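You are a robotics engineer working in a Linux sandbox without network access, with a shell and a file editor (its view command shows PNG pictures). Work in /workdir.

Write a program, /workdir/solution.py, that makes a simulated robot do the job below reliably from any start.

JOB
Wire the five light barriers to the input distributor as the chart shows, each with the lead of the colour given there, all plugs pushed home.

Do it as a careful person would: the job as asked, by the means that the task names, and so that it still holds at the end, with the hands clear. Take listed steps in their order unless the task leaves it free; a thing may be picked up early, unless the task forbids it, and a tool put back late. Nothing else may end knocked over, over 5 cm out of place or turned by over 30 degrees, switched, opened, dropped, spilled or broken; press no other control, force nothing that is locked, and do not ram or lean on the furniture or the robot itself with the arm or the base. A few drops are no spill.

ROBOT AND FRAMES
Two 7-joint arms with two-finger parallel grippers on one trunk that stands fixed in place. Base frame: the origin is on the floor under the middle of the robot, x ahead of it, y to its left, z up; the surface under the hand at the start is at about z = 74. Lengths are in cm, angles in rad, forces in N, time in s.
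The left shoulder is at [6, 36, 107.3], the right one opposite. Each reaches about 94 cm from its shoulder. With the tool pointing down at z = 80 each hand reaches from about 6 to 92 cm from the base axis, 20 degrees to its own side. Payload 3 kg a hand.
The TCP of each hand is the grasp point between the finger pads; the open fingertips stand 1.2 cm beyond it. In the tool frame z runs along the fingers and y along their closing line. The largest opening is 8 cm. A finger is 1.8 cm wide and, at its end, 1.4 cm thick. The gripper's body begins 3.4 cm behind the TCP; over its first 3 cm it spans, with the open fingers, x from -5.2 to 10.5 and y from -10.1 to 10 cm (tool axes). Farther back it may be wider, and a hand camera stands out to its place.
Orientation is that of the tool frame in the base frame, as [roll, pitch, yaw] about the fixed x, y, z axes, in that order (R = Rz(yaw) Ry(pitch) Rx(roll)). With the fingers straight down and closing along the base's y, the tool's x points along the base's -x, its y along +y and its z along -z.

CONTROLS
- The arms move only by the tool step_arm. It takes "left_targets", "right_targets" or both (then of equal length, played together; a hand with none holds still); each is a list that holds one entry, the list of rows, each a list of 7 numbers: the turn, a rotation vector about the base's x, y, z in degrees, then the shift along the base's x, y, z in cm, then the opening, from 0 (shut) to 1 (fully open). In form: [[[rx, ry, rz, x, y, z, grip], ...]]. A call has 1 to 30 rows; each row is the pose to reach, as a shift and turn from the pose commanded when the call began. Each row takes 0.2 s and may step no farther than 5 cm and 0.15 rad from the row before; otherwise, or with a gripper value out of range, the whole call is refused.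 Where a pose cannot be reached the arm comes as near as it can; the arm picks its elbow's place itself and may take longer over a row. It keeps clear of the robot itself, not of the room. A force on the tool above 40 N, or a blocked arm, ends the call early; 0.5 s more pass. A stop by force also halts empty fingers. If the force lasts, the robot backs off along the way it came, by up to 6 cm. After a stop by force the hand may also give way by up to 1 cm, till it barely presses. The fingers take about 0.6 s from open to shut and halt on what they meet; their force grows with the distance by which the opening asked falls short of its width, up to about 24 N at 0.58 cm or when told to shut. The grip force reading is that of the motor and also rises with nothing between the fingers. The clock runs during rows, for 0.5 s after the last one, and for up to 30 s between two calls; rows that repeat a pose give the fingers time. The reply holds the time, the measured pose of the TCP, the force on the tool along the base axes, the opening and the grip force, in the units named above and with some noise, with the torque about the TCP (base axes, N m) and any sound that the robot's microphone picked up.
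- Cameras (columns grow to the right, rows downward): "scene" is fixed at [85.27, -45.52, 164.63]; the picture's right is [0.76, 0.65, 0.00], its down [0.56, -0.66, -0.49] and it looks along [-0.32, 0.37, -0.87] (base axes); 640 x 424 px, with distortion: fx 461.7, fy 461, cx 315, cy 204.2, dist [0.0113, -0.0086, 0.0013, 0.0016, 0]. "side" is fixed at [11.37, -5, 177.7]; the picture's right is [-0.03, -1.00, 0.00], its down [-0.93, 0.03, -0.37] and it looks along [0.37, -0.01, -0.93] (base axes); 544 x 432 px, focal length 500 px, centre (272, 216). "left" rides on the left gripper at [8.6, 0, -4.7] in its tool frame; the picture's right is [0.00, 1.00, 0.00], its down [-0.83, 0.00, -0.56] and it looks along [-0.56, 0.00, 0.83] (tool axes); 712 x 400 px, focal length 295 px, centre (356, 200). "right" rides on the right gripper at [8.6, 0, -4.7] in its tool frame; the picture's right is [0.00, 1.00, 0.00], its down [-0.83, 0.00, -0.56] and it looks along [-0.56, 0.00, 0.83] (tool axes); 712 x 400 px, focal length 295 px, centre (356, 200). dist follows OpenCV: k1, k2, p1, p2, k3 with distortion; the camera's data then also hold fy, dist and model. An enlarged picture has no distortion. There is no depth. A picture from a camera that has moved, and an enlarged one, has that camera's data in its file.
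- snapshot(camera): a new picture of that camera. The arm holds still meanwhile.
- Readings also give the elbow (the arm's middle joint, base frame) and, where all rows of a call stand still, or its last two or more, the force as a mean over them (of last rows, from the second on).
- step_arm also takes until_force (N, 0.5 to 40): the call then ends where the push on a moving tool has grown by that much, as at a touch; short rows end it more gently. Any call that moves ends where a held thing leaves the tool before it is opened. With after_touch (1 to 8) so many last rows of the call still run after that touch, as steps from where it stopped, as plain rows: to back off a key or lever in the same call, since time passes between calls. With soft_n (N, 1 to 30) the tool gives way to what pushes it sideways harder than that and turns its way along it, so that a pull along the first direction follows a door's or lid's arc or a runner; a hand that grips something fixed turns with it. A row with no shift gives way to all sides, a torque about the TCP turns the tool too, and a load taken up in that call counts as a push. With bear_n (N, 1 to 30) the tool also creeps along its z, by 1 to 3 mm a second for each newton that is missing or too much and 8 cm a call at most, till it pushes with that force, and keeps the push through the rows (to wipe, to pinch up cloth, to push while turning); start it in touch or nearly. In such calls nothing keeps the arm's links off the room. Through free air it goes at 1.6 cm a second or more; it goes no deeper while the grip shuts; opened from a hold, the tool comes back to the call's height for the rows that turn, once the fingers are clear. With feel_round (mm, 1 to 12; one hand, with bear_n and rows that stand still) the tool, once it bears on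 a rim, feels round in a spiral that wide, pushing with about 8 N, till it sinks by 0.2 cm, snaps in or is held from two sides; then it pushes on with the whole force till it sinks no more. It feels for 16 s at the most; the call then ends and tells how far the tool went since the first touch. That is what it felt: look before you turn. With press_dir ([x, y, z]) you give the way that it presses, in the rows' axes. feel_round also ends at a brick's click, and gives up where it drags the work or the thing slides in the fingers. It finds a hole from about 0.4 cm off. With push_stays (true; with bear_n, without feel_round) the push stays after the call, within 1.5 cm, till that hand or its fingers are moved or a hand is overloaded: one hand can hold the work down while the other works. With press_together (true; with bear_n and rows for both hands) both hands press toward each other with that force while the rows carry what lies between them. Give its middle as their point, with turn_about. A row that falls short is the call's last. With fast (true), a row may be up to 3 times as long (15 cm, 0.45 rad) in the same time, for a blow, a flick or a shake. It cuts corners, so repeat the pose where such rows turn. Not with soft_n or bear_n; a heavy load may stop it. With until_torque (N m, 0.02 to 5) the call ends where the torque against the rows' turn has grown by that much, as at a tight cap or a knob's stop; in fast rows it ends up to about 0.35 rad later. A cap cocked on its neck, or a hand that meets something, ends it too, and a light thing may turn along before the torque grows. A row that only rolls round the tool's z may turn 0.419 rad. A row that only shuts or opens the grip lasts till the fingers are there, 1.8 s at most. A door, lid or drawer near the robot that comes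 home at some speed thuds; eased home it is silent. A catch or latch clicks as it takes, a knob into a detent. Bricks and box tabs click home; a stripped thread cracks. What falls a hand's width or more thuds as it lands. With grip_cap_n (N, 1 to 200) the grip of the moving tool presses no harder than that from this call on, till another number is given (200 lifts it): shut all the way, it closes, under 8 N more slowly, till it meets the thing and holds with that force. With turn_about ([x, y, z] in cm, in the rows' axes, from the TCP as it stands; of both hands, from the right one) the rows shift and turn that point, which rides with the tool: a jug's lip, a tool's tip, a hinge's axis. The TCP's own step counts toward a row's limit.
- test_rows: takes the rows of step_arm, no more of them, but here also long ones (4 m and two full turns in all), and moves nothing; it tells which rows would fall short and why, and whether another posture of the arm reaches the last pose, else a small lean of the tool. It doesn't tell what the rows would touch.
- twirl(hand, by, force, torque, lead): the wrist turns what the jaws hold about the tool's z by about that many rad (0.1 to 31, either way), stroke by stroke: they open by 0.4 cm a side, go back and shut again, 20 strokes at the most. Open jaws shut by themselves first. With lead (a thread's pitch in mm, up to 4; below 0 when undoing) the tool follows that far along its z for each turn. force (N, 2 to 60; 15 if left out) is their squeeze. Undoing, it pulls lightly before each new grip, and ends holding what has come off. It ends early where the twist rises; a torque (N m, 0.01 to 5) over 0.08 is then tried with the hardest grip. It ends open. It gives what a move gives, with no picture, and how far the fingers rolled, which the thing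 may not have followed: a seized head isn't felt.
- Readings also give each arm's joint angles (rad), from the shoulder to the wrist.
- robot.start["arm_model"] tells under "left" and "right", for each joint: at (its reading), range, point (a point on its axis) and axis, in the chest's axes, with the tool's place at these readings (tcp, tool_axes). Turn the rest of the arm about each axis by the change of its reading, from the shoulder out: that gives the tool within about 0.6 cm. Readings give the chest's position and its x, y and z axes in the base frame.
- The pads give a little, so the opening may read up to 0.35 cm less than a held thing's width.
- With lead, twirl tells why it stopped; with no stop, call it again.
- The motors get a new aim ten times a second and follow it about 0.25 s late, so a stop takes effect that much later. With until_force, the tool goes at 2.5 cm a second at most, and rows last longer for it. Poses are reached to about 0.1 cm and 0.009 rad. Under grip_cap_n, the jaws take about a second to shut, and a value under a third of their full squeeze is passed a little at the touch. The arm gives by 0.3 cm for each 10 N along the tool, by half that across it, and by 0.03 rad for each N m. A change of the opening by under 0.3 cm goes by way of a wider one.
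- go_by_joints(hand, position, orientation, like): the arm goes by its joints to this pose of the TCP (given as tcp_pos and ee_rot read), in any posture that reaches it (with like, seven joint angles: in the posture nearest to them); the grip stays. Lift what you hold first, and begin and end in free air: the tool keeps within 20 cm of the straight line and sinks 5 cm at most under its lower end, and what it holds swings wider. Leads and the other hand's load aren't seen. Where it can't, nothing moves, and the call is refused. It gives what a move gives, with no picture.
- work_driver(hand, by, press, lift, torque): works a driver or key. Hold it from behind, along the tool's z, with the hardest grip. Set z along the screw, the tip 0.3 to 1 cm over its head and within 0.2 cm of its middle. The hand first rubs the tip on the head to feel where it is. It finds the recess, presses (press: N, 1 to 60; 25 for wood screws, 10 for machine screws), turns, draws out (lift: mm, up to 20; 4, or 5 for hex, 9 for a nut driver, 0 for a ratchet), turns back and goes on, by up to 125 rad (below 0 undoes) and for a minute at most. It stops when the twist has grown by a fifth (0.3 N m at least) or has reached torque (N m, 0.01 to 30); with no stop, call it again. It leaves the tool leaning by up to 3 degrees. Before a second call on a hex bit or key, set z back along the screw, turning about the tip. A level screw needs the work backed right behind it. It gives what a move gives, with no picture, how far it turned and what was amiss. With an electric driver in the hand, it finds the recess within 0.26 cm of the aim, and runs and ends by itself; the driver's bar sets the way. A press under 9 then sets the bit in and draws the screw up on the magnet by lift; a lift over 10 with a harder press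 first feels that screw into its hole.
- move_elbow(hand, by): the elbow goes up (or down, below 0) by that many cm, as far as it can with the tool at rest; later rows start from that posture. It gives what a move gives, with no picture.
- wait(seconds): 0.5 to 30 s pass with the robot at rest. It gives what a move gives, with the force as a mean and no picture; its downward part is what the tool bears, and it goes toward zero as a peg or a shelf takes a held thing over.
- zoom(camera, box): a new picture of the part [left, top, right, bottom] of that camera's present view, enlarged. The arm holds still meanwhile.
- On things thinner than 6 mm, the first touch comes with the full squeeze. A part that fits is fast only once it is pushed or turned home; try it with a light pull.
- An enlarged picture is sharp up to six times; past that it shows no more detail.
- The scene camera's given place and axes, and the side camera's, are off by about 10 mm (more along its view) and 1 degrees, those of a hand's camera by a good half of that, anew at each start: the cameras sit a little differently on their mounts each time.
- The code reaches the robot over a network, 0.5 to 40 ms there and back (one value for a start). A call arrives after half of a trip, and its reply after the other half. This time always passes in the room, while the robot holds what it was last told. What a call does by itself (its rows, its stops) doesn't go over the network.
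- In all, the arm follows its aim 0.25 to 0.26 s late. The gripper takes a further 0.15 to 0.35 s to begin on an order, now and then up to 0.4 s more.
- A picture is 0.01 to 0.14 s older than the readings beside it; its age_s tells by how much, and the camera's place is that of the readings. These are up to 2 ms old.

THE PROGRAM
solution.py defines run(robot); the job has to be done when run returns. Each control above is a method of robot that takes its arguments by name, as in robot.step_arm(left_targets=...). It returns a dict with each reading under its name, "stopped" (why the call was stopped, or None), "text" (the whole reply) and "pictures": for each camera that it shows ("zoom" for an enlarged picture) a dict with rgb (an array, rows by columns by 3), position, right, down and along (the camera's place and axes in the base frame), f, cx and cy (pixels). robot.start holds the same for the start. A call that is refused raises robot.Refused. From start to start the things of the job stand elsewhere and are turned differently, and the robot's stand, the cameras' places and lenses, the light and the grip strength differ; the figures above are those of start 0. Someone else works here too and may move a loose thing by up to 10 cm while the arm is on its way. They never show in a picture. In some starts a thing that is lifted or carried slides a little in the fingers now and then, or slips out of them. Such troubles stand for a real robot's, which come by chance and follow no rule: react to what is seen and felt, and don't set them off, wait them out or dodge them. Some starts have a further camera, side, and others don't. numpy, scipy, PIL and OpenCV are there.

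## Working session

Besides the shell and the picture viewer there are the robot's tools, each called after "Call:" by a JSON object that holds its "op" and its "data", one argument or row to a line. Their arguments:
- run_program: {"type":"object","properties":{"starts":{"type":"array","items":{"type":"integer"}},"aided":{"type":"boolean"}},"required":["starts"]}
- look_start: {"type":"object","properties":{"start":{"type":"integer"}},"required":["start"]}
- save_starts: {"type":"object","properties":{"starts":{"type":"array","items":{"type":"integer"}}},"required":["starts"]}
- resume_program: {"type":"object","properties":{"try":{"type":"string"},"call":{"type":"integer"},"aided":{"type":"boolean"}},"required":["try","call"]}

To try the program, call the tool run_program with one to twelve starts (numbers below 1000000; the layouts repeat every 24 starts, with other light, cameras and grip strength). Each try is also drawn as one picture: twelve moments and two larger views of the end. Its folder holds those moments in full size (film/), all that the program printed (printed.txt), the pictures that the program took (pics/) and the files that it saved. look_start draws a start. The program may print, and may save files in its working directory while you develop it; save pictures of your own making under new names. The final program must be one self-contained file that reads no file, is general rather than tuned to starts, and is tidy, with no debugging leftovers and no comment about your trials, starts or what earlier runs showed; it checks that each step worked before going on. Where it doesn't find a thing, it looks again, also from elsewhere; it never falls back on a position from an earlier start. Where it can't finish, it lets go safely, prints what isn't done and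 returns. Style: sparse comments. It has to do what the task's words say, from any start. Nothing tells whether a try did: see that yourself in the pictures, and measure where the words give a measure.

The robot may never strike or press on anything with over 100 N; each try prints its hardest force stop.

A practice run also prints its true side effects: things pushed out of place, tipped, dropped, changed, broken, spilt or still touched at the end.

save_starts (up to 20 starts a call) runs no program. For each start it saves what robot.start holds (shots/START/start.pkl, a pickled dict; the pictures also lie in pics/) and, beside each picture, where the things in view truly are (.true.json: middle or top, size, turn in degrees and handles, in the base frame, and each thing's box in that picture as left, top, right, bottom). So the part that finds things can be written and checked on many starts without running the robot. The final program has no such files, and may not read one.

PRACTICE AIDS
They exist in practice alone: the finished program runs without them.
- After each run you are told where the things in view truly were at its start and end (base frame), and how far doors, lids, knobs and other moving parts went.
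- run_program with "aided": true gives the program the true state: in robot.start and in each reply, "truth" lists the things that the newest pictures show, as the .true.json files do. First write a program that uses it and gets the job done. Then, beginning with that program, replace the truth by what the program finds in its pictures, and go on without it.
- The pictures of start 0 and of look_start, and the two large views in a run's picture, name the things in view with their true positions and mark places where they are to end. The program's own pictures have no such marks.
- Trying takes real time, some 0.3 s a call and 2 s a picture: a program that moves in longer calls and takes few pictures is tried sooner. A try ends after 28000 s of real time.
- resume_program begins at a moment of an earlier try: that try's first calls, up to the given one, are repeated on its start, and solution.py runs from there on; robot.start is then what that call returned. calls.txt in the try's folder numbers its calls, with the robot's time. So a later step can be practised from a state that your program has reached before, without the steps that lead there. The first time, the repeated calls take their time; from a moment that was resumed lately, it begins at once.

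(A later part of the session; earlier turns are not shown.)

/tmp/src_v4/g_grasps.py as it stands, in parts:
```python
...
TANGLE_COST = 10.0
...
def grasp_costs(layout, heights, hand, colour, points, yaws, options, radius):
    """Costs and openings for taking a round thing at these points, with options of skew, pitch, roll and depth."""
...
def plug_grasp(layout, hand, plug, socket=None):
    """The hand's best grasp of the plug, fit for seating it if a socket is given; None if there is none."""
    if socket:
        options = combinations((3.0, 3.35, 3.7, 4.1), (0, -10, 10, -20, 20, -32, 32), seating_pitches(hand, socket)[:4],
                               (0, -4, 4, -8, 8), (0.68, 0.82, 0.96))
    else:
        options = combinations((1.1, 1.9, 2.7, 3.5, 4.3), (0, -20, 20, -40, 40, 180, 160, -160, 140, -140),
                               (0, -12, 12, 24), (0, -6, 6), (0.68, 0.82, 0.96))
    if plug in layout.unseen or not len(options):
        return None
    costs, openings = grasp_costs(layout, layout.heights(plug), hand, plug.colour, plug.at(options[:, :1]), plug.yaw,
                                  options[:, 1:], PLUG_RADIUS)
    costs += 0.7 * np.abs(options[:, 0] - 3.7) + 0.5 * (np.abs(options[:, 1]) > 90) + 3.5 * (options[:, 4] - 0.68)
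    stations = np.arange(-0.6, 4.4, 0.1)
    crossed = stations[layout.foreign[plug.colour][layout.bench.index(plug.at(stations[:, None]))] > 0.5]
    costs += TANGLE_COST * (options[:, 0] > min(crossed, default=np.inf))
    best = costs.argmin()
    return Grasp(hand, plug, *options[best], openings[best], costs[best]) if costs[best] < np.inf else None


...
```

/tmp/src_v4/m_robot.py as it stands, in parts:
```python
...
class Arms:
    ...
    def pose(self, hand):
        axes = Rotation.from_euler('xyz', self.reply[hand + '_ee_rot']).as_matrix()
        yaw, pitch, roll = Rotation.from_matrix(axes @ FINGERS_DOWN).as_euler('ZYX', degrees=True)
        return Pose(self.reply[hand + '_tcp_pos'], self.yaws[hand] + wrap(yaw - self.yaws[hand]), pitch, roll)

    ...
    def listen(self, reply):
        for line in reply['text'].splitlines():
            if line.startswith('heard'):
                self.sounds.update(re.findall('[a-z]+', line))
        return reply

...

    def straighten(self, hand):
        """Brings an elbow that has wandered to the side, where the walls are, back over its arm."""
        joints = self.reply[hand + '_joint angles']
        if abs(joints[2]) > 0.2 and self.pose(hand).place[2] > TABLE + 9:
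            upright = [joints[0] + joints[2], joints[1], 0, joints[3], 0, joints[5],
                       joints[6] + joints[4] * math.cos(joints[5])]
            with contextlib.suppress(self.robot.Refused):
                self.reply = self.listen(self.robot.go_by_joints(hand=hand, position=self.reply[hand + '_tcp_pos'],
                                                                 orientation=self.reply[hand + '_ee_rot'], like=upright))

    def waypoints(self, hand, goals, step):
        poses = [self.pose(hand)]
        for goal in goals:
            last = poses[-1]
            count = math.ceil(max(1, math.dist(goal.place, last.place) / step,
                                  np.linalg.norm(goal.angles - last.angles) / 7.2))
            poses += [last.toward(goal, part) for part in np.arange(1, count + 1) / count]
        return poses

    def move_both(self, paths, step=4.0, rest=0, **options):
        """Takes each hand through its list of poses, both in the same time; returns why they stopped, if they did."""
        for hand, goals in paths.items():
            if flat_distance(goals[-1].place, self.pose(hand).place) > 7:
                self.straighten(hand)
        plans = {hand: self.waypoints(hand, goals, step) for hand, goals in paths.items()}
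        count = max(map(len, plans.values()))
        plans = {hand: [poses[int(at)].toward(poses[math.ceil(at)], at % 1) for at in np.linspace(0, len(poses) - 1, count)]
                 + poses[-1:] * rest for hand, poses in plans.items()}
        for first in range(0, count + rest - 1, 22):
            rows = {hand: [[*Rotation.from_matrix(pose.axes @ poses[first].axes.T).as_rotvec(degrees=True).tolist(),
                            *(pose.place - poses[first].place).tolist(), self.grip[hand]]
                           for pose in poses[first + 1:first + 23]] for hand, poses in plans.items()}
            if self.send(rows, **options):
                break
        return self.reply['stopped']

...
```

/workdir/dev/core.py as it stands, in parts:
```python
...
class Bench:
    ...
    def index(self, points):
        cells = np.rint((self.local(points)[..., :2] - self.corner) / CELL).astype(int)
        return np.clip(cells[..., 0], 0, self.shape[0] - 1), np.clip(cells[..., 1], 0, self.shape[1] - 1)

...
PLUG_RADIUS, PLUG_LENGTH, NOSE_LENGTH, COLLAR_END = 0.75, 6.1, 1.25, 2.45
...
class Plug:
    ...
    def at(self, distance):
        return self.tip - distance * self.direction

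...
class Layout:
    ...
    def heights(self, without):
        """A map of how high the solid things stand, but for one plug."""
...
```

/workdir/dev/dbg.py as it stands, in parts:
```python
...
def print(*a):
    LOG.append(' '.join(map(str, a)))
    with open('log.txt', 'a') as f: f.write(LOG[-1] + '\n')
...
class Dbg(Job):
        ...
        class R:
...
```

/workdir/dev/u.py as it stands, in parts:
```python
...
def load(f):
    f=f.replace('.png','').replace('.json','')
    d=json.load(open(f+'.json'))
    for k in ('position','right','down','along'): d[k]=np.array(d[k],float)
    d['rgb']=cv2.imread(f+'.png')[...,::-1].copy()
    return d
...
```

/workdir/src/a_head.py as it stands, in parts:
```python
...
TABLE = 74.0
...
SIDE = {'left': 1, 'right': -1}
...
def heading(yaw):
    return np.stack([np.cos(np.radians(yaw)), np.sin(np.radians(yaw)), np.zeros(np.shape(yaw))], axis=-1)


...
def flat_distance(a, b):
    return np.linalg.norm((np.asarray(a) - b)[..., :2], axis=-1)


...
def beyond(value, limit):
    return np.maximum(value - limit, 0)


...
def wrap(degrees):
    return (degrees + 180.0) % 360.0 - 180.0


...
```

View /workdir/view/m.png

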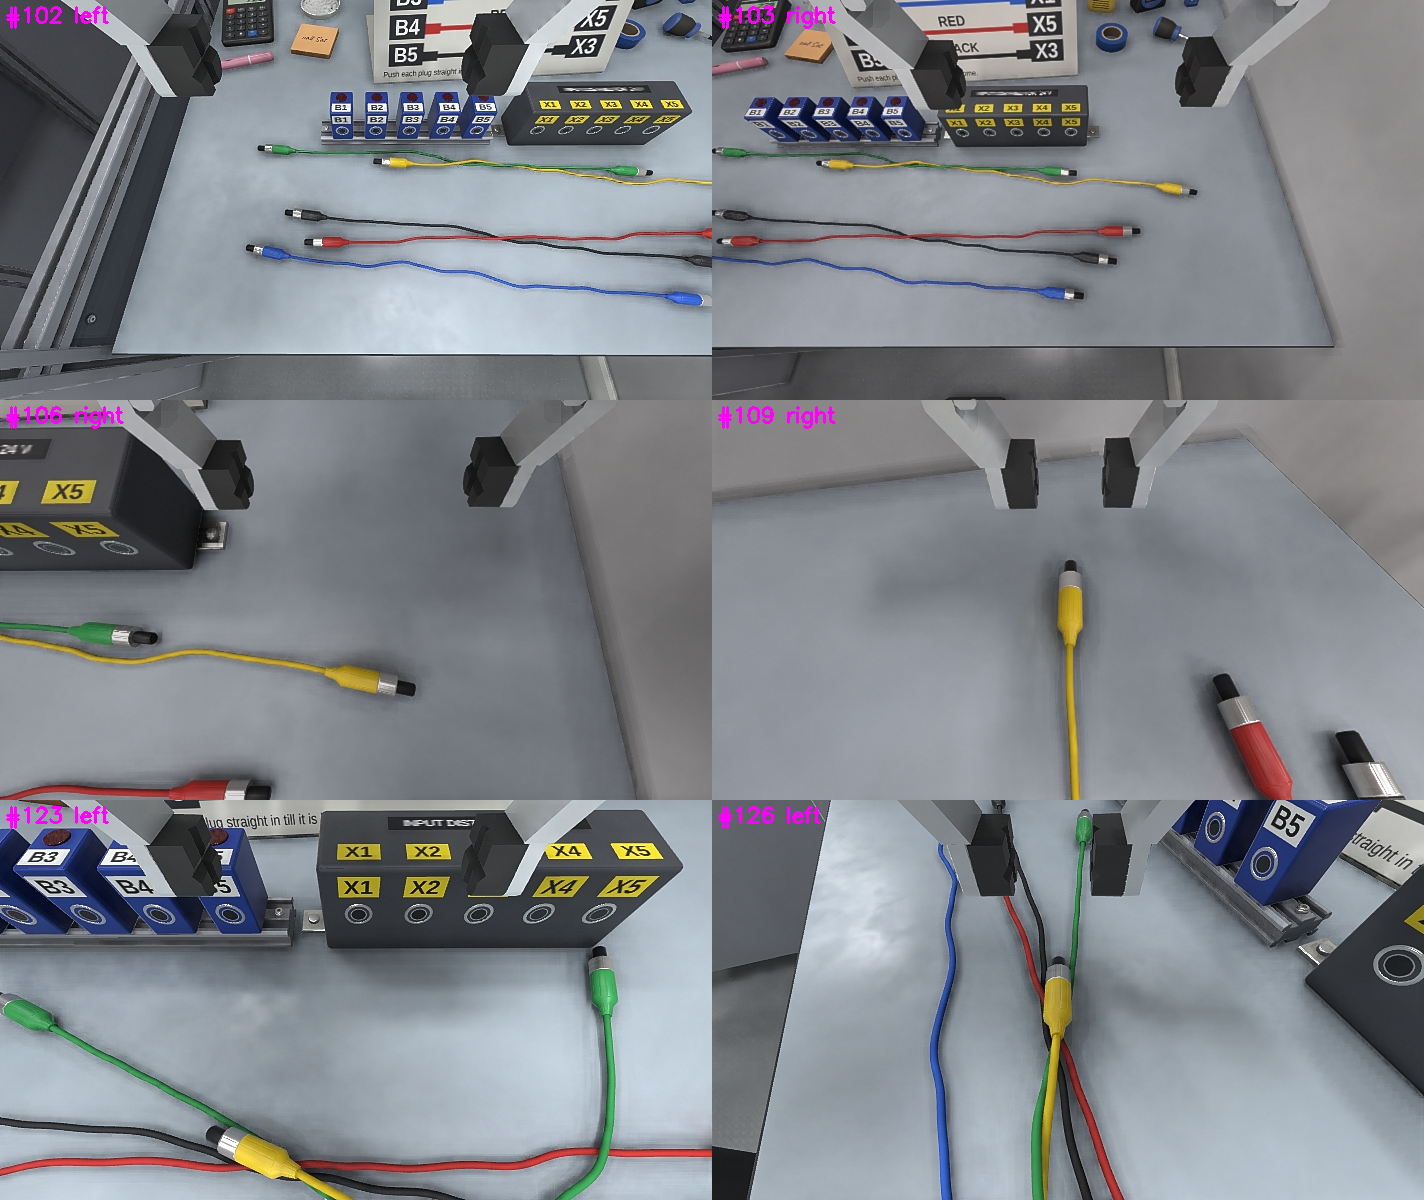

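```bash
cd /workdir; python3 - <<'E'
import re
p='src/m_robot.py'; s=open(p).read()
old=s[s.index("    def straighten(self, hand):"):s.index("    def waypoints(")]
new='''    def tuck_in(self, hand, goal):
        """Before a long move, sets the elbow so far inward that it won't swing out to the walls on the way."""
        here, joints = self.pose(hand), np.array(self.reply[hand + '_joint angles'])
        turning = SIDE[hand] * (here.angles[0] - goal.angles[0])
        swivel = max(-0.2 - 0.0033 * beyond(turning, 0), -0.8)
        if (-0.5 < joints[2] - swivel < 0.25 or here.place[2] < TABLE + 9
                or flat_distance(goal.place, here.place) < 7 and abs(turning) < 20):
            return
        wrist = np.clip(-swivel * math.sin(joints[1]) / max(math.sin(joints[5]), 0.3), -0.8, 0.8) - joints[4]
        like = joints + [joints[2] - swivel, 0, swivel - joints[2], 0, wrist, 0, -wrist * math.cos(joints[5])]
        with contextlib.suppress(self.robot.Refused):
            self.reply = self.listen(self.robot.go_by_joints(
                hand=hand, position=self.reply[hand + '_tcp_pos'], orientation=self.reply[hand + '_ee_rot'],
                like=like.tolist()))

'''
s=s.replace(old,new)
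s=s.replace('''            if flat_distance(goals[-1].place, self.pose(hand).place) > 7:
                self.straighten(hand)
''','''            self.tuck_in(hand, goals[-1])
''')
open(p,'w').write(s)
E
python3 - <<'E'
import pickle,numpy as np,glob
np.set_printoptions(precision=2,suppress=True,linewidth=200)
# wander of joint-space interpolation
s=pickle.load(open(sorted(glob.glob('/workdir/shots/*/start.pkl'))[0],'rb'))
m=s['arm_model']['left']
from scipy.spatial.transform import Rotation as R
from scipy.optimize import least_squares
def fk(q):
    p=np.array(m['tcp'],float); A=np.array(m['tool_axes']).T; el=np.array(m['point'][3])
    for j in range(6,-1,-1):
        r=R.from_rotvec(np.array(m['axis'][j])*(q[j]-m['at'][j])).as_matrix(); o=np.array(m['point'][j])
        p=o+r@(p-o); A=r@A
        if j<3: el=o+r@(el-o)
    return p+[0,0,107.3],A,el+[0,0,107.3]
import math
for q,sw in (([0.35,0.54,0.08,1.8,0.1,1.09,0.36],-0.8),([-0.01,0.44,0.65,2.27,-0.5,0.57,-2.27],-0.2),([0.36,0.28,-0.02,2.24,0.01,0.61,1.77],-0.5),([0.21,-0.29,-0.01,2.78,0,0.65,1.63],-0.5),([0.24,0.85,0.05,1.27,0.04,1.32,0.26],-0.6),([0.05,0.64,0.01,1.64,0.01,1.18,0.05],-0.5),([0.61,0.97,0.16,1.05,-0.05,1.23,0.73],-0.2)):
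    q=np.array(q); p0,A0,e0=fk(q)
    w=np.clip(-sw*math.sin(q[1])/max(math.sin(q[5]),0.3),-0.8,0.8)-q[4]
    like=q+[q[2]-sw,0,sw-q[2],0,w,0,-w*math.cos(q[5])]
    def res(x):
        p,A,_=fk(x); return np.r_[(p-p0)*10,R.from_matrix(A@A0.T).as_rotvec()*500,x-like]
    x=least_squares(res,like).x
    mid=fk((q+x)/2)
    print('like',like,'got',x,'elbow',e0,fk(x)[2],'mid dev',mid[0]-p0)
E
```

```text
like [ 1.23  0.54 -0.8   1.8   0.46  1.09  0.19] got [ 1.03  0.68 -0.71  1.77  0.58  1.21  0.06] elbow [ 27.66  27.39 130.18] [ 23.25  17.52 127.98] mid dev [-0.92  0.88 -2.43]
like [ 0.84  0.44 -0.2   2.27  0.16  0.57 -2.82] got [ 0.9   0.35 -0.21  2.29  0.15  0.51 -2.72] elbow [ 25.45  31.2  133.1 ] [ 18.86  22.63 134.18] mid dev [-0.97  0.57 -2.11]
like [ 0.84  0.28 -0.5   2.24  0.24  0.61  1.58] got [ 0.84  0.32 -0.49  2.23  0.25  0.63  1.6 ] elbow [ 21.65  30.28 135.39] [ 20.14  26.09 135.03] mid dev [-0.19  0.08 -0.5 ]
like [ 0.7  -0.29 -0.5   2.78 -0.24  0.65  1.82] got [ 0.67 -0.33 -0.51  2.77 -0.25  0.67  1.81] elbow [  4.91  36.31 139.94] [  5.92  41.22 139.54] mid dev [0.1  0.01 0.36]
like [ 0.89  0.85 -0.6   1.27  0.47  1.32  0.15] got [ 0.66  0.95 -0.58  1.25  0.53  1.4   0.03] elbow [ 34.24  28.66 121.97] [ 32.23  21.45 120.22] mid dev [-0.69  0.65 -1.76]
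like [ 0.56  0.64 -0.5   1.64  0.32  1.18 -0.07] got [ 0.47  0.71 -0.5   1.63  0.34  1.22 -0.15] elbow [ 31.45  34.64 127.72] [ 31.02  27.73 126.59] mid dev [-0.49  0.17 -1.04]
like [ 0.97  0.97 -0.2   1.05  0.18  1.23  0.65] got [ 0.82  0.97 -0.2   1.04  0.26  1.25  0.61] elbow [ 30.38  17.35 118.45] [ 28.15  14.7  118.36] mid dev [-0.16  0.17 -0.57]
```

```bash
cd /workdir; python3 - <<'E'
p='src/g_grasps.py'; s=open(p).read()
old=s[s.index("    costs, openings = grasp_costs(layout, layout.heights(plug), hand"):s.index("    stations = np.arange(-0.6")]
new='''    along, skew, depth, heights = options[:, :1], options[:, 1], options[:, 4], layout.heights(plug)
    costs, openings = grasp_costs(layout, heights, hand, plug.colour, plug.at(along), plug.yaw, options[:, 1:],
                                  PLUG_RADIUS)
    costs += 0.7 * np.abs(along[:, 0] - 3.7) + 0.5 * (np.abs(skew) > 90) + 3.5 * (depth - 0.68)
    # Shutting, the fingers square the plug, which mustn't swing its ends into a neighbour.
    ends = plug.at(along) + np.array([along, along - PLUG_LENGTH]) * heading(plug.yaw + wrap(2 * skew) / 2)
    costs += 3 * (skew % 180 > 0) * cv2.dilate(heights, np.ones((9, 9)))[layout.bench.index(ends)].any(axis=0)
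'''
s=s.replace(old,new).replace("costs += TANGLE_COST * (options[:, 0] > min(crossed, default=np.inf))","costs += TANGLE_COST * (along[:, 0] > min(crossed, default=np.inf))")
open(p,'w').write(s)
E
dev/build.sh dev/dbg.py; cat dev/t11.py | head -60; ls /tmp/layouts.pkl; grep -h -B4 -A2 "did not come free" runs/018_start3[234]/log.txt | cut -c1-280
```

```text
# kinematic dry run of the planner on the recorded layouts
import sys,time; sys.path.insert(0,'/workdir/dev')
from u import *
from core import *
import core
LS=pickle.load(open('/tmp/layouts.pkl','rb'))
class Fake(Layout):
    def __init__(s,bench,leads,seated):
        s.bench,s.seated,s.unseen=bench,seated,[]
        s.loose=[p for c,(a,b,_) in leads.items() for p in (a,b) if p not in seated]
        s.cables={c:np.zeros(bench.shape,np.float32) for c in COLOURS}; s.traces={}
        for c,(a,b,course) in leads.items():
            L=np.concatenate([[0],np.cumsum(flat_distance(course[1:],course[:-1]))]); t=np.arange(0,L[-1],CELL)
            course=np.column_stack([np.interp(t,L,course[:,0]),np.interp(t,L,course[:,1]),0*t+TABLE])
            m=np.zeros(bench.shape,np.uint8); m[bench.index(course)]=1; m=cv2.dilate(m,np.ones((2,2),np.uint8))>0
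            for o in COLOURS: s.cables[o][m]=float(o==c)
            s.traces[c]=course if s.ends(c)[0] is a else course[::-1]
        s.any_cable=np.max(list(s.cables.values()),axis=0)
        s.foreign={c:np.max([v for o,v in s.cables.items() if o!=c],axis=0) for c in COLOURS}
        s.room={c:CELL*ndimage.distance_transform_edt(s.foreign[c]<0.4) for c in COLOURS}
        s.aloft=np.max([np.zeros(bench.shape)]+[s.cables[p.colour]*(flat_distance(bench.cells,p.at(PLUG_LENGTH))<ARCH_LENGTH) for p in seated],axis=0)
def held_plug(g,pose):
    d=heading(pose.angles[0]+g.reversal); m=pose.place+(g.depth+0.1)*pose.axes[:,2]; return Plug(g.plug.colour,m+g.along*d,d)
def line(a,b): return np.array([a.at(6.1),b.at(6.1)])
ims=[]
for s in map(int,sys.argv[1:]):
    L0=LS[s]; L0.guess_missing(); b=L0.bench; socks={c:{h:Socket(c[:3]+h[0],c,p.tip-1.25*p.direction,p.direction) for h,p in d.items()} for c,d in sockets_of(b).items()}
    order=sorted(COLOURS,key=lambda c:-len(L0.lying_over(c))+sum(c in L0.lying_over(o) for o in COLOURS))
    leads={c:(*L0.ends(c),L0.traces[c]) for c in order}; seated=[]; att=collections.Counter(); log=[]; shown=False
    ims.append(draw_layout(L0)); t=time.time()
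    for n in range(22):
        L=Fake(b,leads,seated)
        if len(seated)==10: break
        S=list(possible_steps(L,socks,[],{k[0] for k in att}))
        if not S: log.append('NONE'); break
        st=min(S,key=lambda x:x.cost+3*att[x.key]); att[st.key]+=1; g=st.grasp; c=g.plug.colour
        if st.socket and not shown: shown=True; im=draw_layout(L); cv2.putText(im,str(s),(5,20),0,0.7,(0,0,0),2); ims.append(im)
        o=L.other_end(g.plug)
        if st.socket:
            log.append('%s%.0f'%(st.socket.name,st.cost)); course=seated_course(st.socket,o); seated=seated+[st.socket]
            if o not in seated: o=Plug(c,course[-1]*[1,1,0]+[0,0,o.tip[2]]+6.1*o.direction,o.direction)
            leads.pop(c); leads[c]=(st.socket,o,course)
        elif st.pose:
            p=held_plug(g,st.pose); log.append('\n   '+describe(L,st)+'\n')
            if o not in seated and flat_distance(p.middle,o.middle)>LEAD_SPAN: o=Plug(c,p.middle-(LEAD_SPAN+3.5)*p.direction,-p.direction)
            leads[c]=(p,o,line(p,o))
        elif g.on_cable: log.append('\n   '+describe(L,st)+'\n'); break
        else:
            g2=Grasp(other_hand(g.hand),st.tow.plug,3.5,0,0,0,0.68,2.4)
            P=plan_spreading(L,[g,g2]); p,o=held_plug(g,P[0]),held_plug(g2,P[1]); log.append('\n   '+describe(L,st)+' => %s %s\n'%(b.local(p.middle)[:2].round(),b.local(o.middle)[:2].round()))
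            leads.pop(c); leads[c]=(p,o,line(p,o))
    if not shown: ims.append(draw_layout(L))
    print('START',s,'%.0fs'%(time.time()-t),' '.join(log).replace('\n \n','\n'),flush=True)
montage([cv2.resize(i,None,fx=0.75,fy=0.75,interpolation=cv2.INTER_AREA) for i in ims],4,'/workdir/view/m.png')
/tmp/layouts.pkl
SURVEY #99 t=141 bla(-13,25,81|0.70) bla(-23,-27,-98|0.60) blu(-21,-27,-97|0.89) blu(-26,26,100|0.79) gre(-25,-19,-98|0.81) gre(-18,34,82|0.73) red(-18,-20,-99|0.84) red(-8,33,78|0.68) yel(-15,-36,-95|0.82) yel(-16,17,86|0.79) 
   close #103 (-13.3 25.2 0.8) from (-12.6 25.1 18.8)
STEP 7.6 black/left/spread  (-13.2 25.2 0.8) s3.5 k0 p0 r0 d0.68 c0.1 tow (-21.5 15.9 20.0)>(-21.0 30.0 20.0) rest (-22.5 -14.9 0.8)
   close #121 (-22.5 -14.9 0.8) from (-21.9 -14.5 20.0)
Trying again: the other black plug did not come free.
GAPS #133  | least q -
SURVEY #136 t=202 bla(-21,37,87|0.71) bla(-23,-16,-90|0.55) blu(-21,-27,-96|0.86) blu(-26,26,101|0.79) gre(-25,-19,-98|0.83) gre(-18,34,81|0.73) red(-18,-20,-100|0.85) red(-8,32,78|0.68) yel(-15,-36,-94|0.82) yel(-16,17,86|0.79) 
--
SURVEY #313 t=569 red(-5,-23,-58|0.80) red(-14,29,100|0.79) yel(-17,20,88|0.83) yel(-2,-30,-48|0.76) 
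   close #316 (-14.3 29.2 0.7) from (-13.4 29.6 19.9)
STEP 10.4 red/left/spread  (-14.2 29.3 0.7) s3.5 k0 p0 r0 d0.68 c0.1 tow (-19.2 6.1 36.0)>(-27.0 22.0 36.0) rest (-12.1 -8.6 0.7)
   close #333 (-12.1 -8.6 0.7) from (-12.2 -8.6 21.2)
Trying again: the other red plug did not come free.
GAPS #348 B2 0.01 B3 0.03 B5 0.01 X4 -0.07 X1 -0.05 X3 -0.07 | least q 0.54
SURVEY #352 t=657 red(-11,-4,-54|0.77) red(-14,38,74|0.77) yel(-17,20,89|0.81) yel(-2,-30,-48|0.77) 
```

```bash
cd /workdir; python3 dev/t11.py 3 10 2>&1 | cut -c1-200
```

```text
START 3 19s 
   1.6 blue/left/lay (-23 15 1) s3.7 k-10 p0 r0 d0.96 c1.8 to (-19 32 2) 89
   2.1 green/left/lay (-11 17 1) s3.7 k-10 p0 r-4 d0.68 c0.7 to (-12 22 2) 98
   6.1 red/left/lay (-5 26 1) s3.5 k-160 p-12 r0 d0.68 c1.9 to (-8 31 2) -97
 blal13 blar12 blur13 blul12 yelr15 grer17 grel11 yell12 redl15 redr11
START 10 16s 
   3.6 red/left/lay (-4 26 1) s3.5 k20 p24 r0 d0.82 c2.8 to (-13 27 2) 90
   3.8 green/right/spread (-10 -38 1) s3.5 k0 p0 r0 d0.68 c0.1 tow (-20 -21 28)>(-25 -38 28) rest (-14 0 1) => [-14. -22.] [-9. 31.]
 blur12 blul12 blal12 blar11 grel15 grer11 redl14 redr12 yelr14 yell11
```

Call:
{"op": "run_program", "data": {
  "starts": [37,38,40,41,42,43,44,45,46,47]
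}}

```text
start 37: the program ran to its end; ended at 807 s after 430 calls; force stops 0; side effects: none; picture: runs/019_start37/film.png
truly, at the start (base frame, cm): yellow lead middle [49.9, 8.0, 74.3]; yellow plug middle [50.5, 35.5, 74.7], turned -3.0 degrees; yellow plug middle [49.5, -19.3, 74.7], turned 168.0 degrees; green lead middle [60.0, 5.8, 74.4]; green plug middle [65.0, 32.5, 74.7], turned -1.0 degrees; green plug middle [55.8, -21.0, 74.7], turned 173.0 degrees; blue lead middle [41.8, 7.4, 74.3]; blue plug middle [41.4, 35.1, 74.7], turned 0.0 degrees; blue plug middle [41.8, -20.2, 74.7], turned -180.0 degrees; red lead middle [61.1, -8.6, 74.3]; red plug middle [59.9, 18.9, 74.7], turned -1.0 degrees; red plug middle [60.4, -36.1, 74.7], turned 179.0 degrees; black lead middle [48.7, 1.3, 74.4]; black plug middle [51.7, 28.4, 74.7], turned 2.0 degrees; black plug middle [47.7, -25.8, 74.7], turned -171.0 degrees; wiring chart middle [86.3, -1.5, 87.3], turned -96.0 degrees
truly, at the end (base frame, cm): yellow lead middle [53.1, 4.4, 75.8]; yellow plug middle [63.7, 24.0, 78.2], turned -89.0 degrees; yellow plug middle [63.6, -9.2, 78.2], turned -82.0 degrees; green lead middle [52.6, 0.4, 76.0]; green plug middle [63.7, 19.0, 78.2], turned -89.0 degrees; green plug middle [63.6, -17.6, 78.2], turned 90.0 degrees; blue lead middle [49.7, 2.3, 75.8]; blue plug middle [63.7, 14.0, 78.2], turned -89.0 degrees; blue plug middle [63.6, -5.0, 78.2], turned -93.0 degrees; red lead middle [51.7, -4.8, 75.6]; red plug middle [63.6, 9.0, 78.2], turned -92.0 degrees; red plug middle [63.6, -21.8, 78.2], turned -88.0 degrees; black lead middle [50.1, -1.4, 75.9]; black plug middle [63.6, 4.0, 78.2], turned -90.0 degrees; black plug middle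 [63.6, -13.4, 78.2], turned -93.0 degrees
black<lay yellow>lay green<spread red>spread | seats 10 pushes 10 leant 3
All ten plugs are home.

start 38: the program ran to its end; ended at 996 s after 547 calls; force stops 0; side effects: none; picture: runs/019_start38/film.png
truly, at the start (base frame, cm): yellow lead middle [64.9, -20.9, 74.4]; yellow plug middle [66.6, 6.6, 74.7], turned -5.0 degrees; yellow plug middle [61.7, -48.3, 74.7], turned 168.0 degrees; green lead middle [67.3, -2.6, 74.4]; green plug middle [69.1, 24.9, 74.7], turned -6.0 degrees; green plug middle [64.9, -30.1, 74.7], turned 174.0 degrees; blue lead middle [49.6, -3.2, 74.3]; blue plug middle [52.4, 24.3, 74.7], turned -6.0 degrees; blue plug middle [46.4, -30.7, 74.7], turned 174.0 degrees; red lead middle [63.1, -10.3, 74.3]; red plug middle [64.7, 17.2, 74.7], turned -3.0 degrees; red plug middle [55.9, -36.6, 74.7], turned 151.0 degrees; black lead middle [55.1, -10.1, 74.3]; black plug middle [59.2, 17.2, 74.7], turned -9.0 degrees; black plug middle [50.6, -37.4, 74.7], turned 171.0 degrees
truly, at the end (base frame, cm): yellow lead middle [57.5, -4.9, 75.9]; yellow plug middle [68.7, 14.0, 78.2], turned -90.0 degrees; yellow plug middle [68.6, -19.2, 78.2], turned -90.0 degrees; green lead middle [57.5, -9.5, 75.6]; green plug middle [68.6, 9.0, 78.2], turned -90.0 degrees; green plug middle [68.6, -27.6, 78.2], turned -91.0 degrees; blue lead middle [55.0, -8.1, 75.7]; blue plug middle [68.6, 4.0, 78.2], turned -89.0 degrees; blue plug middle [68.6, -15.0, 78.2], turned 96.0 degrees; red lead middle [57.1, -13.4, 76.0]; red plug middle [68.6, -1.0, 78.2], turned 86.0 degrees; red plug middle [68.6, -31.8, 78.2], turned -88.0 degrees; black lead middle [56.2, -12.2, 76.0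]; black plug middle [68.6, -6.0, 78.2], turned -91.0 degrees; black plug middle [68.6, -23.4, 78.2], turned -91.0 degrees
black<lay red>spread yellow>spread blue<spread green>spread yellow<lay red<lay | seats 12 pushes 10 leant 0
Trying again: the other yellow plug did not come free.
Trying again: the other blue plug did not come free.
Trying again: the fingers landed on something.
Trying again: the fingers landed on something.
All ten plugs are home.

start 40: the program ran to its end; ended at 853 s after 463 calls; force stops 0; side effects: none; picture: runs/019_start40/film.png
truly, at the start (base frame, cm): yellow lead middle [57.8, 2.8, 74.3]; yellow plug middle [55.4, 30.3, 74.7], turned 5.0 degrees; yellow plug middle [59.9, -24.8, 74.7], turned -175.0 degrees; green lead middle [66.3, 2.6, 74.4]; green plug middle [63.5, 29.9, 74.7], turned -4.0 degrees; green plug middle [72.6, -24.2, 74.7], turned -170.0 degrees; blue lead middle [49.7, 1.0, 74.3]; blue plug middle [50.6, 28.6, 74.7], turned -2.0 degrees; blue plug middle [48.5, -26.6, 74.7], turned 178.0 degrees; red lead middle [66.9, -12.1, 74.4]; red plug middle [61.5, 15.0, 74.7], turned 6.0 degrees; red plug middle [74.4, -38.7, 74.7], turned -166.0 degrees; black lead middle [66.4, -6.2, 74.3]; black plug middle [69.7, 21.1, 74.7], turned 177.0 degrees; black plug middle [65.9, -33.5, 74.7], turned 2.0 degrees
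truly, at the end (base frame, cm): yellow lead middle [62.3, 0.7, 75.9]; yellow plug middle [73.6, 19.0, 78.2], turned -89.0 degrees; yellow plug middle [73.6, -14.2, 78.2], turned -110.0 degrees; green lead middle [62.4, -4.5, 75.8]; green plug middle [73.6, 14.0, 78.2], turned -33.0 degrees; green plug middle [73.6, -22.6, 78.2], turned 85.0 degrees; blue lead middle [59.3, 0.2, 75.8]; blue plug middle [73.6, 9.0, 78.2], turned -93.0 degrees; blue plug middle [73.6, -10.0, 78.2], turned -96.0 degrees; red lead middle [61.1, -12.1, 75.7]; red plug middle [73.6, 4.0, 78.2], turned -91.0 degrees; red plug middle [73.6, -26.8, 78.2], turned -87.0 degrees; black lead middle [60.7, -5.8, 76.1]; black plug middle [73.6, -1.0, 78.2], turned 89.0 degrees; black plug middle [73.6, -18.4, 78.2], turned -91.0 degrees
red>lay yellow>lay blue>lay green<spread green>lay black>spread | seats 10 pushes 10 leant 0
Trying again: the other green plug did not come free.
All ten plugs are home.

start 41: the program ran to its end; ended at 975 s after 595 calls; force stops 0; side effects: none; picture: runs/019_start41/film.png
truly, at the start (base frame, cm): yellow lead middle [59.6, 5.6, 74.4]; yellow plug middle [62.3, 33.1, 74.7], turned -6.0 degrees; yellow plug middle [57.0, -21.8, 74.7], turned -178.0 degrees; green lead middle [64.9, 5.1, 74.5]; green plug middle [67.6, 31.9, 74.7], turned 0.0 degrees; green plug middle [52.5, -18.8, 74.7], turned 142.0 degrees; blue lead middle [51.0, 11.0, 74.3]; blue plug middle [52.2, 38.6, 74.7], turned -3.0 degrees; blue plug middle [49.5, -16.6, 74.7], turned 177.0 degrees; red lead middle [65.9, -5.9, 74.3]; red plug middle [62.9, 21.6, 74.7], turned 6.0 degrees; red plug middle [68.6, -33.4, 74.7], turned -177.0 degrees; black lead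 middle [59.5, -8.1, 74.4]; black plug middle [56.3, 19.3, 74.7], turned 0.0 degrees; black plug middle [60.8, -35.6, 74.7], turned 180.0 degrees
truly, at the end (base frame, cm): yellow lead middle [61.5, 6.2, 76.2]; yellow plug middle [73.7, 24.0, 78.2], turned -89.0 degrees; yellow plug middle [73.6, -9.2, 78.2], turned -95.0 degrees; green lead middle [62.8, -3.6, 75.9]; green plug middle [64.0, 8.0, 74.8], turned -127.0 degrees; green plug middle [73.6, -17.6, 78.2], turned -89.0 degrees; blue lead middle [60.6, 0.3, 76.2]; blue plug middle [73.6, 14.0, 78.2], turned -72.0 degrees; blue plug middle [73.6, -5.0, 78.2], turned -91.0 degrees; red lead middle [61.1, -5.9, 75.5]; red plug middle [73.6, 9.0, 78.1], turned -79.0 degrees; red plug middle [73.6, -21.8, 78.2], turned -91.0 degrees; black lead middle [59.7, -3.7, 76.0]; black plug middle [73.6, 4.0, 78.1], turned -92.0 degrees; black plug middle [73.6, -13.4, 78.2], turned -89.0 degrees
green<lay red<lay green<lay green<lay green<lay green<lay green<lay green<lay green<lay green<lay green<lay green<lay green<lay green<lay green<lay green<lay green<lay green<lay green<lay | seats 9 pushes 9 leant 0
Trying again: the fingers landed on something.
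Trying again: the fingers landed on something.
Trying again: the fingers landed on something.
Trying again: the fingers landed on something.
Trying again: the fingers landed on something.
Trying again: the fingers landed on something.
Trying again: the fingers landed on something.
Trying again: the fingers landed on something.
Trying again: the fingers landed on something.
Trying again: the fingers landed on something.
Trying again: the fingers landed on something.
Trying again: the fingers landed on something.
Trying again: the fingers landed on something.
Trying again: the fingers landed on something.
Trying again: the fingers landed on something.
Trying again: the fingers landed on something.
Trying again: the fingers landed on something.
Stopped: .
Not done: green lead to B2.

start 42: the program ran to its end; ended at 729 s after 388 calls; force stops 0; side effects: none; picture: runs/019_start42/film.png
truly, at the start (base frame, cm): yellow lead middle [59.1, 5.0, 74.3]; yellow plug middle [58.7, 32.6, 74.7], turned 0.0 degrees; yellow plug middle [59.4, -22.6, 74.7], turned -178.0 degrees; green lead middle [70.6, 2.5, 74.3]; green plug middle [70.5, 30.1, 74.7], turned 0.0 degrees; green plug middle [70.3, -25.2, 74.7], turned 180.0 degrees; blue lead middle [52.3, 5.5, 74.3]; blue plug middle [54.9, 33.0, 74.7], turned -5.0 degrees; blue plug middle [49.3, -22.0, 74.7], turned 174.0 degrees; red lead middle [65.0, 2.6, 74.3]; red plug middle [64.2, 30.2, 74.7], turned 1.0 degrees; red plug middle [65.5, -25.1, 74.7], turned -179.0 degrees; black lead middle [56.4, -5.7, 74.4]; black plug middle [52.1, 21.6, 74.7], turned 11.0 degrees; black plug middle [59.7, -33.2, 74.7], turned -171.0 degrees
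truly, at the end (base frame, cm): yellow lead middle [61.7, 6.4, 75.8]; yellow plug middle [73.7, 24.0, 78.2], turned -90.0 degrees; yellow plug middle [73.6, -9.2, 78.2], turned -89.0 degrees; green lead middle [62.6, 0.3, 75.9]; green plug middle [73.6, 19.0, 78.2], turned -93.0 degrees; green plug middle [73.6, -17.6, 78.2], turned -93.0 degrees; blue lead middle [60.7, 0.9, 75.7]; blue plug middle [73.6, 14.0, 78.2], turned -90.0 degrees; blue plug middle [73.6, -5.0, 78.2], turned -91.0 degrees; red lead middle [61.3, -5.9, 75.5]; red plug middle [73.6, 9.0, 78.2], turned -89.0 degrees; red plug middle [73.6, -21.8, 78.2], turned -91.0 degrees; black lead middle [59.2, -5.2, 75.9]; black plug middle [73.6, 4.0, 78.2], turned -89.0 degrees; black plug middle [73.6, -13.4, 78.2], turned -90.0 degrees
yellow>lay red>lay green<spread red<lay | seats 10 pushes 10 leant 3
All ten plugs are home.

start 43: the program ran to its end; ended at 828 s after 427 calls; force stops 0; side effects: none; picture: runs/019_start43/film.png
truly, at the start (base frame, cm): yellow lead middle [62.7, -15.4, 74.4]; yellow plug middle [64.0, 12.0, 74.7], turned -18.0 degrees; yellow plug middle [61.9, -42.9, 74.7], turned 170.0 degrees; green lead middle [76.4, -7.2, 74.3]; green plug middle [74.3, 20.4, 74.7], turned 4.0 degrees; green plug middle [78.2, -34.8, 74.7], turned -176.0 degrees; blue lead middle [60.1, 0.7, 74.3]; blue plug middle [61.5, 28.2, 74.7], turned 0.0 degrees; blue plug middle [54.4, -26.3, 74.7], turned 159.0 degrees; red lead middle [63.0, -17.2, 74.3]; red plug middle [67.1, 10.0, 74.7], turned -2.0 degrees; red plug middle [55.9, -43.9, 74.7], turned 163.0 degrees; black lead middle [57.2, -7.4, 74.3]; black plug middle [56.7, 20.1, 74.7], turned 1.0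 degrees; black plug middle [61.9, -33.6, 74.9], turned -179.0 degrees
truly, at the end (base frame, cm): yellow lead middle [66.8, 1.4, 75.8]; yellow plug middle [78.7, 19.0, 78.2], turned -88.0 degrees; yellow plug middle [78.6, -14.2, 78.2], turned 90.0 degrees; green lead middle [67.3, -4.7, 76.3]; green plug middle [78.7, 14.0, 78.2], turned -90.0 degrees; green plug middle [78.6, -22.6, 78.2], turned -90.0 degrees; blue lead middle [64.6, 0.1, 76.3]; blue plug middle [78.6, 9.0, 78.2], turned 90.0 degrees; blue plug middle [78.6, -10.0, 78.2], turned -90.0 degrees; red lead middle [67.5, -8.6, 75.9]; red plug middle [78.6, 4.0, 78.3], turned -96.0 degrees; red plug middle [78.6, -26.8, 78.2], turned -93.0 degrees; black lead middle [66.2, -9.7, 76.6]; black plug middle [78.6, -1.0, 78.2], turned 89.0 degrees; black plug middle [78.6, -18.4, 78.2], turned 67.0 degrees
blue>lay green>spread yellow<lay black>lay red<lay red>lay | seats 10 pushes 10 leant 0
All ten plugs are home.

start 44: the program ran to its end; ended at 731 s after 385 calls; force stops 0; side effects: none; picture: runs/019_start44/film.png
truly, at the start (base frame, cm): yellow lead middle [61.6, 8.3, 74.4]; yellow plug middle [59.3, 35.3, 74.7], turned 1.0 degrees; yellow plug middle [73.0, -15.1, 75.1], turned -137.0 degrees; green lead middle [69.2, 7.3, 74.4]; green plug middle [66.3, 34.4, 74.7], turned 6.0 degrees; green plug middle [70.9, -20.0, 74.7], turned -167.0 degrees; blue lead middle [49.6, 1.0, 74.3]; blue plug middle [49.2, 28.7, 74.7], turned 1.0 degrees; blue plug middle [49.7, -26.6, 74.7], turned -179.0 degrees; red lead middle [69.9, -4.4, 74.3]; red plug middle [63.4, 22.4, 74.7], turned 6.0 degrees; red plug middle [76.0, -31.4, 74.7], turned -170.0 degrees;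 black lead middle [58.6, -5.7, 74.3]; black plug middle [55.5, 21.8, 74.7], turned 7.0 degrees; black plug middle [62.3, -33.1, 74.7], turned -174.0 degrees
truly, at the end (base frame, cm): yellow lead middle [61.5, 7.2, 75.8]; yellow plug middle [73.6, 24.0, 78.2], turned -93.0 degrees; yellow plug middle [73.6, -9.2, 78.2], turned -91.0 degrees; green lead middle [62.3, 0.3, 76.2]; green plug middle [73.6, 19.0, 78.2], turned -92.0 degrees; green plug middle [73.6, -17.6, 78.1], turned -99.0 degrees; blue lead middle [60.3, 0.8, 76.0]; blue plug middle [73.6, 14.0, 78.2], turned -89.0 degrees; blue plug middle [73.6, -5.0, 78.2], turned -91.0 degrees; red lead middle [61.2, -7.0, 75.6]; red plug middle [73.7, 9.0, 78.2], turned -90.0 degrees; red plug middle [73.6, -21.8, 78.2], turned -92.0 degrees; black lead middle [60.1, -4.4, 75.7]; black plug middle [73.6, 4.0, 78.2], turned -90.0 degrees; black plug middle [73.6, -13.4, 78.2], turned 92.0 degrees
yellow<spread green<spread red>lay | seats 10 pushes 10 leant 0
All ten plugs are home.

start 45: the program ran to its end; ended at 781 s after 411 calls; force stops 0; side effects: none; picture: runs/019_start45/film.png
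truly, at the start (base frame, cm): yellow lead middle [55.0, 6.6, 74.3]; yellow plug middle [56.6, 34.2, 74.7], turned -4.0 degrees; yellow plug middle [53.1, -21.0, 74.7], turned 176.0 degrees; green lead middle [64.7, 4.0, 74.4]; green plug middle [65.9, 31.5, 74.7], turned -1.0 degrees; green plug middle [63.1, -23.5, 74.7], turned 177.0 degrees; blue lead middle [46.4, 11.3, 74.3]; blue plug middle [48.5, 38.8, 74.7], turned -5.0 degrees; blue plug middle [43.8, -16.3, 74.7], turned 175.0 degrees; red lead middle [65.1, -6.8, 74.3]; red plug middle [64.5, 20.7, 74.7], turned 1.0 degrees; red plug middle [64.5, -34.5, 74.7], turned 179.0 degrees; black lead middle [49.1, -7.6, 74.3]; black plug middle [45.8, 19.9, 74.7], turned 7.0 degrees; black plug middle [51.3, -35.2, 74.7], turned -176.0 degrees; sticky notes middle [94.5, 30.0, 74.5], turned -102.0 degrees
truly, at the end (base frame, cm): yellow lead middle [57.8, 4.6, 75.9]; yellow plug middle [68.7, 24.0, 78.2], turned -90.0 degrees; yellow plug middle [68.6, -9.2, 78.2], turned -90.0 degrees; green lead middle [57.8, -0.1, 75.7]; green plug middle [68.7, 19.0, 78.2], turned 91.0 degrees; green plug middle [68.6, -17.6, 78.2], turned -90.0 degrees; blue lead middle [54.3, 4.0, 76.0]; blue plug middle [68.6, 14.0, 78.2], turned -93.0 degrees; blue plug middle [68.6, -5.0, 78.2], turned -44.0 degrees; red lead middle [56.8, -5.0, 75.7]; red plug middle [68.6, 9.0, 78.2], turned -90.0 degrees; red plug middle [68.6, -21.8, 78.2], turned -90.0 degrees; black lead middle [54.5, -2.4, 75.8]; black plug middle [68.6, 4.0, 78.2], turned -89.0 degrees; black plug middle [68.6, -13.4, 78.2], turned -87.0 degrees
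yellow>lay green<spread red>spread blue>lay black<lay | seats 10 pushes 10 leant 0
All ten plugs are home.

start 46: the program ran to its end; ended at 717 s after 370 calls; force stops 0; side effects: none; picture: runs/019_start46/film.png
truly, at the start (base frame, cm): yellow lead middle [58.9, -9.5, 74.3]; yellow plug middle [57.5, 18.1, 74.7], turned 3.0 degrees; yellow plug middle [60.0, -37.1, 74.7], turned -177.0 degrees; green lead middle [70.1, 5.5, 74.3]; green plug middle [73.5, 32.9, 74.7], turned -8.0 degrees; green plug middle [67.4, -22.0, 74.7], turned 179.0 degrees; blue lead middle [52.3, -10.0, 74.3]; blue plug middle [49.3, 17.5, 74.7], turned 4.0 degrees; blue plug middle [55.1, -37.6, 74.7], turned -172.0 degrees; red lead middle [64.8, -8.4, 74.3]; red plug middle [62.9, 19.2, 74.7], turned 4.0 degrees; red plug middle [66.4, -36.0, 74.7], turned -177.0 degrees; black lead middle [55.0, 1.2, 74.3]; black plug middle [55.2, 28.7, 74.7], turned 0.0 degrees; black plug middle [55.2, -26.3, 74.7], turned -173.0 degrees
truly, at the end (base frame, cm): yellow lead middle [62.7, 4.6, 76.2]; yellow plug middle [73.6, 24.0, 78.2], turned -90.0 degrees; yellow plug middle [73.6, -9.2, 78.2], turned -91.0 degrees; green lead middle [62.6, 0.4, 75.6]; green plug middle [73.6, 19.0, 78.2], turned -91.0 degrees; green plug middle [73.5, -17.6, 78.1], turned -113.0 degrees; blue lead middle [59.4, 3.5, 76.0]; blue plug middle [73.6, 14.0, 78.2], turned -89.0 degrees; blue plug middle [73.6, -5.0, 78.2], turned -152.0 degrees; red lead middle [61.5, -5.0, 75.7]; red plug middle [73.6, 9.0, 78.1], turned -84.0 degrees; red plug middle [73.6, -21.8, 78.2], turned -89.0 degrees; black lead middle [59.5, -2.1, 75.8]; black plug middle [73.6, 4.0, 78.2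], turned -90.0 degrees; black plug middle [73.6, -13.4, 78.2], turned -92.0 degrees
yellow<lay blue>lay red<lay green<spread | seats 10 pushes 10 leant 3
All ten plugs are home.

start 47: the program ran to its end; ended at 741 s after 387 calls; force stops 0; side effects: none; picture: runs/019_start47/film.png
truly, at the start (base frame, cm): yellow lead middle [58.8, -2.8, 74.3]; yellow plug middle [58.9, 24.8, 74.7], turned -1.0 degrees; yellow plug middle [58.3, -30.5, 74.7], turned 179.0 degrees; green lead middle [70.9, -6.4, 74.3]; green plug middle [72.2, 21.0, 74.7], turned -16.0 degrees; green plug middle [71.0, -34.0, 74.7], turned -177.0 degrees; blue lead middle [48.4, 2.5, 74.3]; blue plug middle [48.0, 30.2, 74.7], turned 0.0 degrees; blue plug middle [48.5, -25.1, 74.7], turned -180.0 degrees; red lead middle [70.2, 8.2, 74.4]; red plug middle [74.3, 34.6, 74.7], turned -178.0 degrees; red plug middle [73.3, -17.0, 74.7], turned 31.0 degrees; black lead middle [54.6, 2.1, 74.3]; black plug middle [55.1, 29.7, 74.7], turned -1.0 degrees; black plug middle [53.7, -25.6, 74.7], turned 179.0 degrees
truly, at the end (base frame, cm): yellow lead middle [62.6, 4.9, 75.9]; yellow plug middle [73.7, 24.0, 78.2], turned -90.0 degrees; yellow plug middle [73.6, -9.2, 78.2], turned -90.0 degrees; green lead middle [62.6, -0.3, 76.1]; green plug middle [73.6, 19.0, 78.2], turned -92.0 degrees; green plug middle [73.6, -17.6, 78.2], turned -90.0 degrees; blue lead middle [59.4, 3.3, 75.5]; blue plug middle [73.6, 14.0, 78.2], turned -90.0 degrees; blue plug middle [73.6, -5.0, 78.2], turned -95.0 degrees; red lead middle [63.5, -2.6, 75.7]; red plug middle [73.6, 9.0, 78.2], turned 140.0 degrees; red plug middle [73.6, -21.8, 78.2], turned 84.0 degrees;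 black lead middle [60.2, -1.0, 75.9]; black plug middle [73.6, 4.0, 78.2], turned -92.0 degrees; black plug middle [73.6, -13.4, 78.2], turned -90.0 degrees
blue<lay red<spread green>spread | seats 10 pushes 10 leant 0
All ten plugs are home.
```

```bash
cd /workdir; cp -r src /tmp/src_v5; for s in 37 42 46; do grep -h -B2 -A1 leant runs/019_start$s/log.txt | cut -c1-260; echo; done
```

```text
   lower #75 left -0.14
SURVEY #80 t=113 bla(-20,30,94|0.80) bla(-17,-23,-84|0.77) blu(-23,34,90|0.81) blu(-23,-20,-90|0.81) gre(-9,-20,-98|0.76) gre(0,31,90|0.73) red(-5,18,89|0.76) red(-5,-35,-91|0.73) yel(-13,-27,-89|0.81) yel(-15,26,90|0.79) 
   #81 l [] [50.06, 24.36, 103.37] [-0.3, 0.5, -0.3] 8.0 in row 4 (right hand): the arm was blocked (forearm on something ou ['the right forearm leant on something, up to 37 N']
   close #84 (0.0 31.1 0.8) from (-3.7 30.6 20.2)
STEP 4.0 green/left/spread  (0.1 31.2 0.8) s3.5 k180 p-12 r0 d0.68 c1.1 tow (-20.5 21.2 20.0)>(-24.0 34.0 20.0) rest (-12.2 -9.4 0.8)
   #86 l [] [67.63, 31.59, 86.74] [-0.1, 1.1, 0.5] 2.36 in row 3 (right hand): the arm was blocked; the commanded pose is n ['the right forearm leant on something, up to 24 N']
   close #102 (-12.2 -9.4 0.8) from (-12.5 -8.9 20.4)
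--
   second (-12.7 -0.1 0.8) yaw 65 s3.5 k0 p0 r0 d0.96 c1.5
SURVEY #179 t=279 bla(-20,30,97|0.79) bla(-17,-23,-86|0.78) blu(-23,-20,-89|0.82) blu(-23,34,90|0.82) gre(-20,-33,-90|0.80) gre(-21,20,90|0.79) red(-12,22,92|0.77) red(-9,-31,-89|0.77) yel(-13,-27,-88|0.81) yel(-15,26,87|0.80) 
   #180 l [] [57.17, 22.3, 90.64] [0.1, -0.3, -0.1] 8.0 in row 8 (right hand): the arm was blocked; the commanded pose is n ['the right forearm leant on something, up to 31 N']
   close #182 (-11.9 22.0 0.8) from (-11.8 21.4 20.3)

STEP 2.7 red/right/lay  (-9.5 -24.4 0.8) s3.4 k-20 p4 r4 d0.82 c2.4 to (-13.1 -26.7 1.7) -92
SURVEY #79 t=111 bla(-23,20,101|0.77) bla(-15,-32,-81|0.76) blu(-26,-21,-95|0.83) blu(-20,32,86|0.82) gre(-5,29,91|0.74) gre(-5,-24,-91|0.73) red(-11,27,91|0.80) red(-13,-26,-94|0.80) yel(-16,28,85|0.84) yel(-20,-25,-94|0.84) 
   #81 l [] [74.69, 28.8, 89.08] [0.1, 0.3, -3.0] 8.0 in row 9 (right hand): the arm was blocked (forearm on something ou ['the right forearm leant on something, up to 39 N']
   #82 l [] [77.15, 29.01, 87.46] [0.6, -1.3, 1.2] 8.0  ['the right forearm leant on something, up to 12 N']
   close #83 (-4.5 28.9 0.8) from (-5.3 29.6 21.1)
STEP 4.0 green/left/spread  (-4.4 28.9 0.8) s3.5 k0 p12 r0 d0.68 c0.6 tow (-15.4 5.8 36.0)>(-25.5 34.0 36.0) rest (-14.0 1.9 0.8)
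   #84 l [] [73.79, 29.26, 87.14] [0.5, -0.5, -0.1] 2.39 in row 8 (right hand): the arm was blocked (forearm on something ou ['the right forearm leant on something, up to 51 N']
   close #97 (-14.0 1.9 0.8) from (-13.5 2.1 19.3)

   push #157 True sank 1.17 off [-0.21 -0.16 -0.12] w 1.36 pitch 0.0
SURVEY #162 t=268 bla(-20,-26,-84|0.78) bla(-20,27,96|0.78) blu(-24,-37,-89|0.77) blu(-26,16,96|0.75) gre(-12,27,80|0.70) red(-22,21,105|0.74) red(-9,-31,-81|0.67) yel(-15,-29,-89|0.79) yel(-16,25,90|0.78) 
   #163 l [] [68.34, 27.01, 88.42] [-0.8, -0.3, -0.8] 8.01 in row 8 (right hand): the arm was blocked (forearm on something ou ['the right forearm leant on something, up to 19 N']
   #164 l [] [69.53, 27.17, 87.17] [-0.4, -0.2, 0.2] 8.01  ['the right forearm leant on something, up to 9 N']
   close #165 (-12.3 26.9 0.7) from (-12.0 26.3 20.9)
STEP 12.4 green/left/seat B2 (-12.3 26.9 0.7) s3.0 k0 p-5 r0 d0.68 c0.7
   #166 l [] [66.52, 27.52, 87.09] [0.8, 0.4, 0.2] 2.39 in row 7 (right hand): the arm was blocked (forearm on something ou ['the right forearm leant on something, up to 48 N']
   push #178 True sank 1.20 off [-0.12  0.05  0.08] w 1.35 pitch -5.0
```

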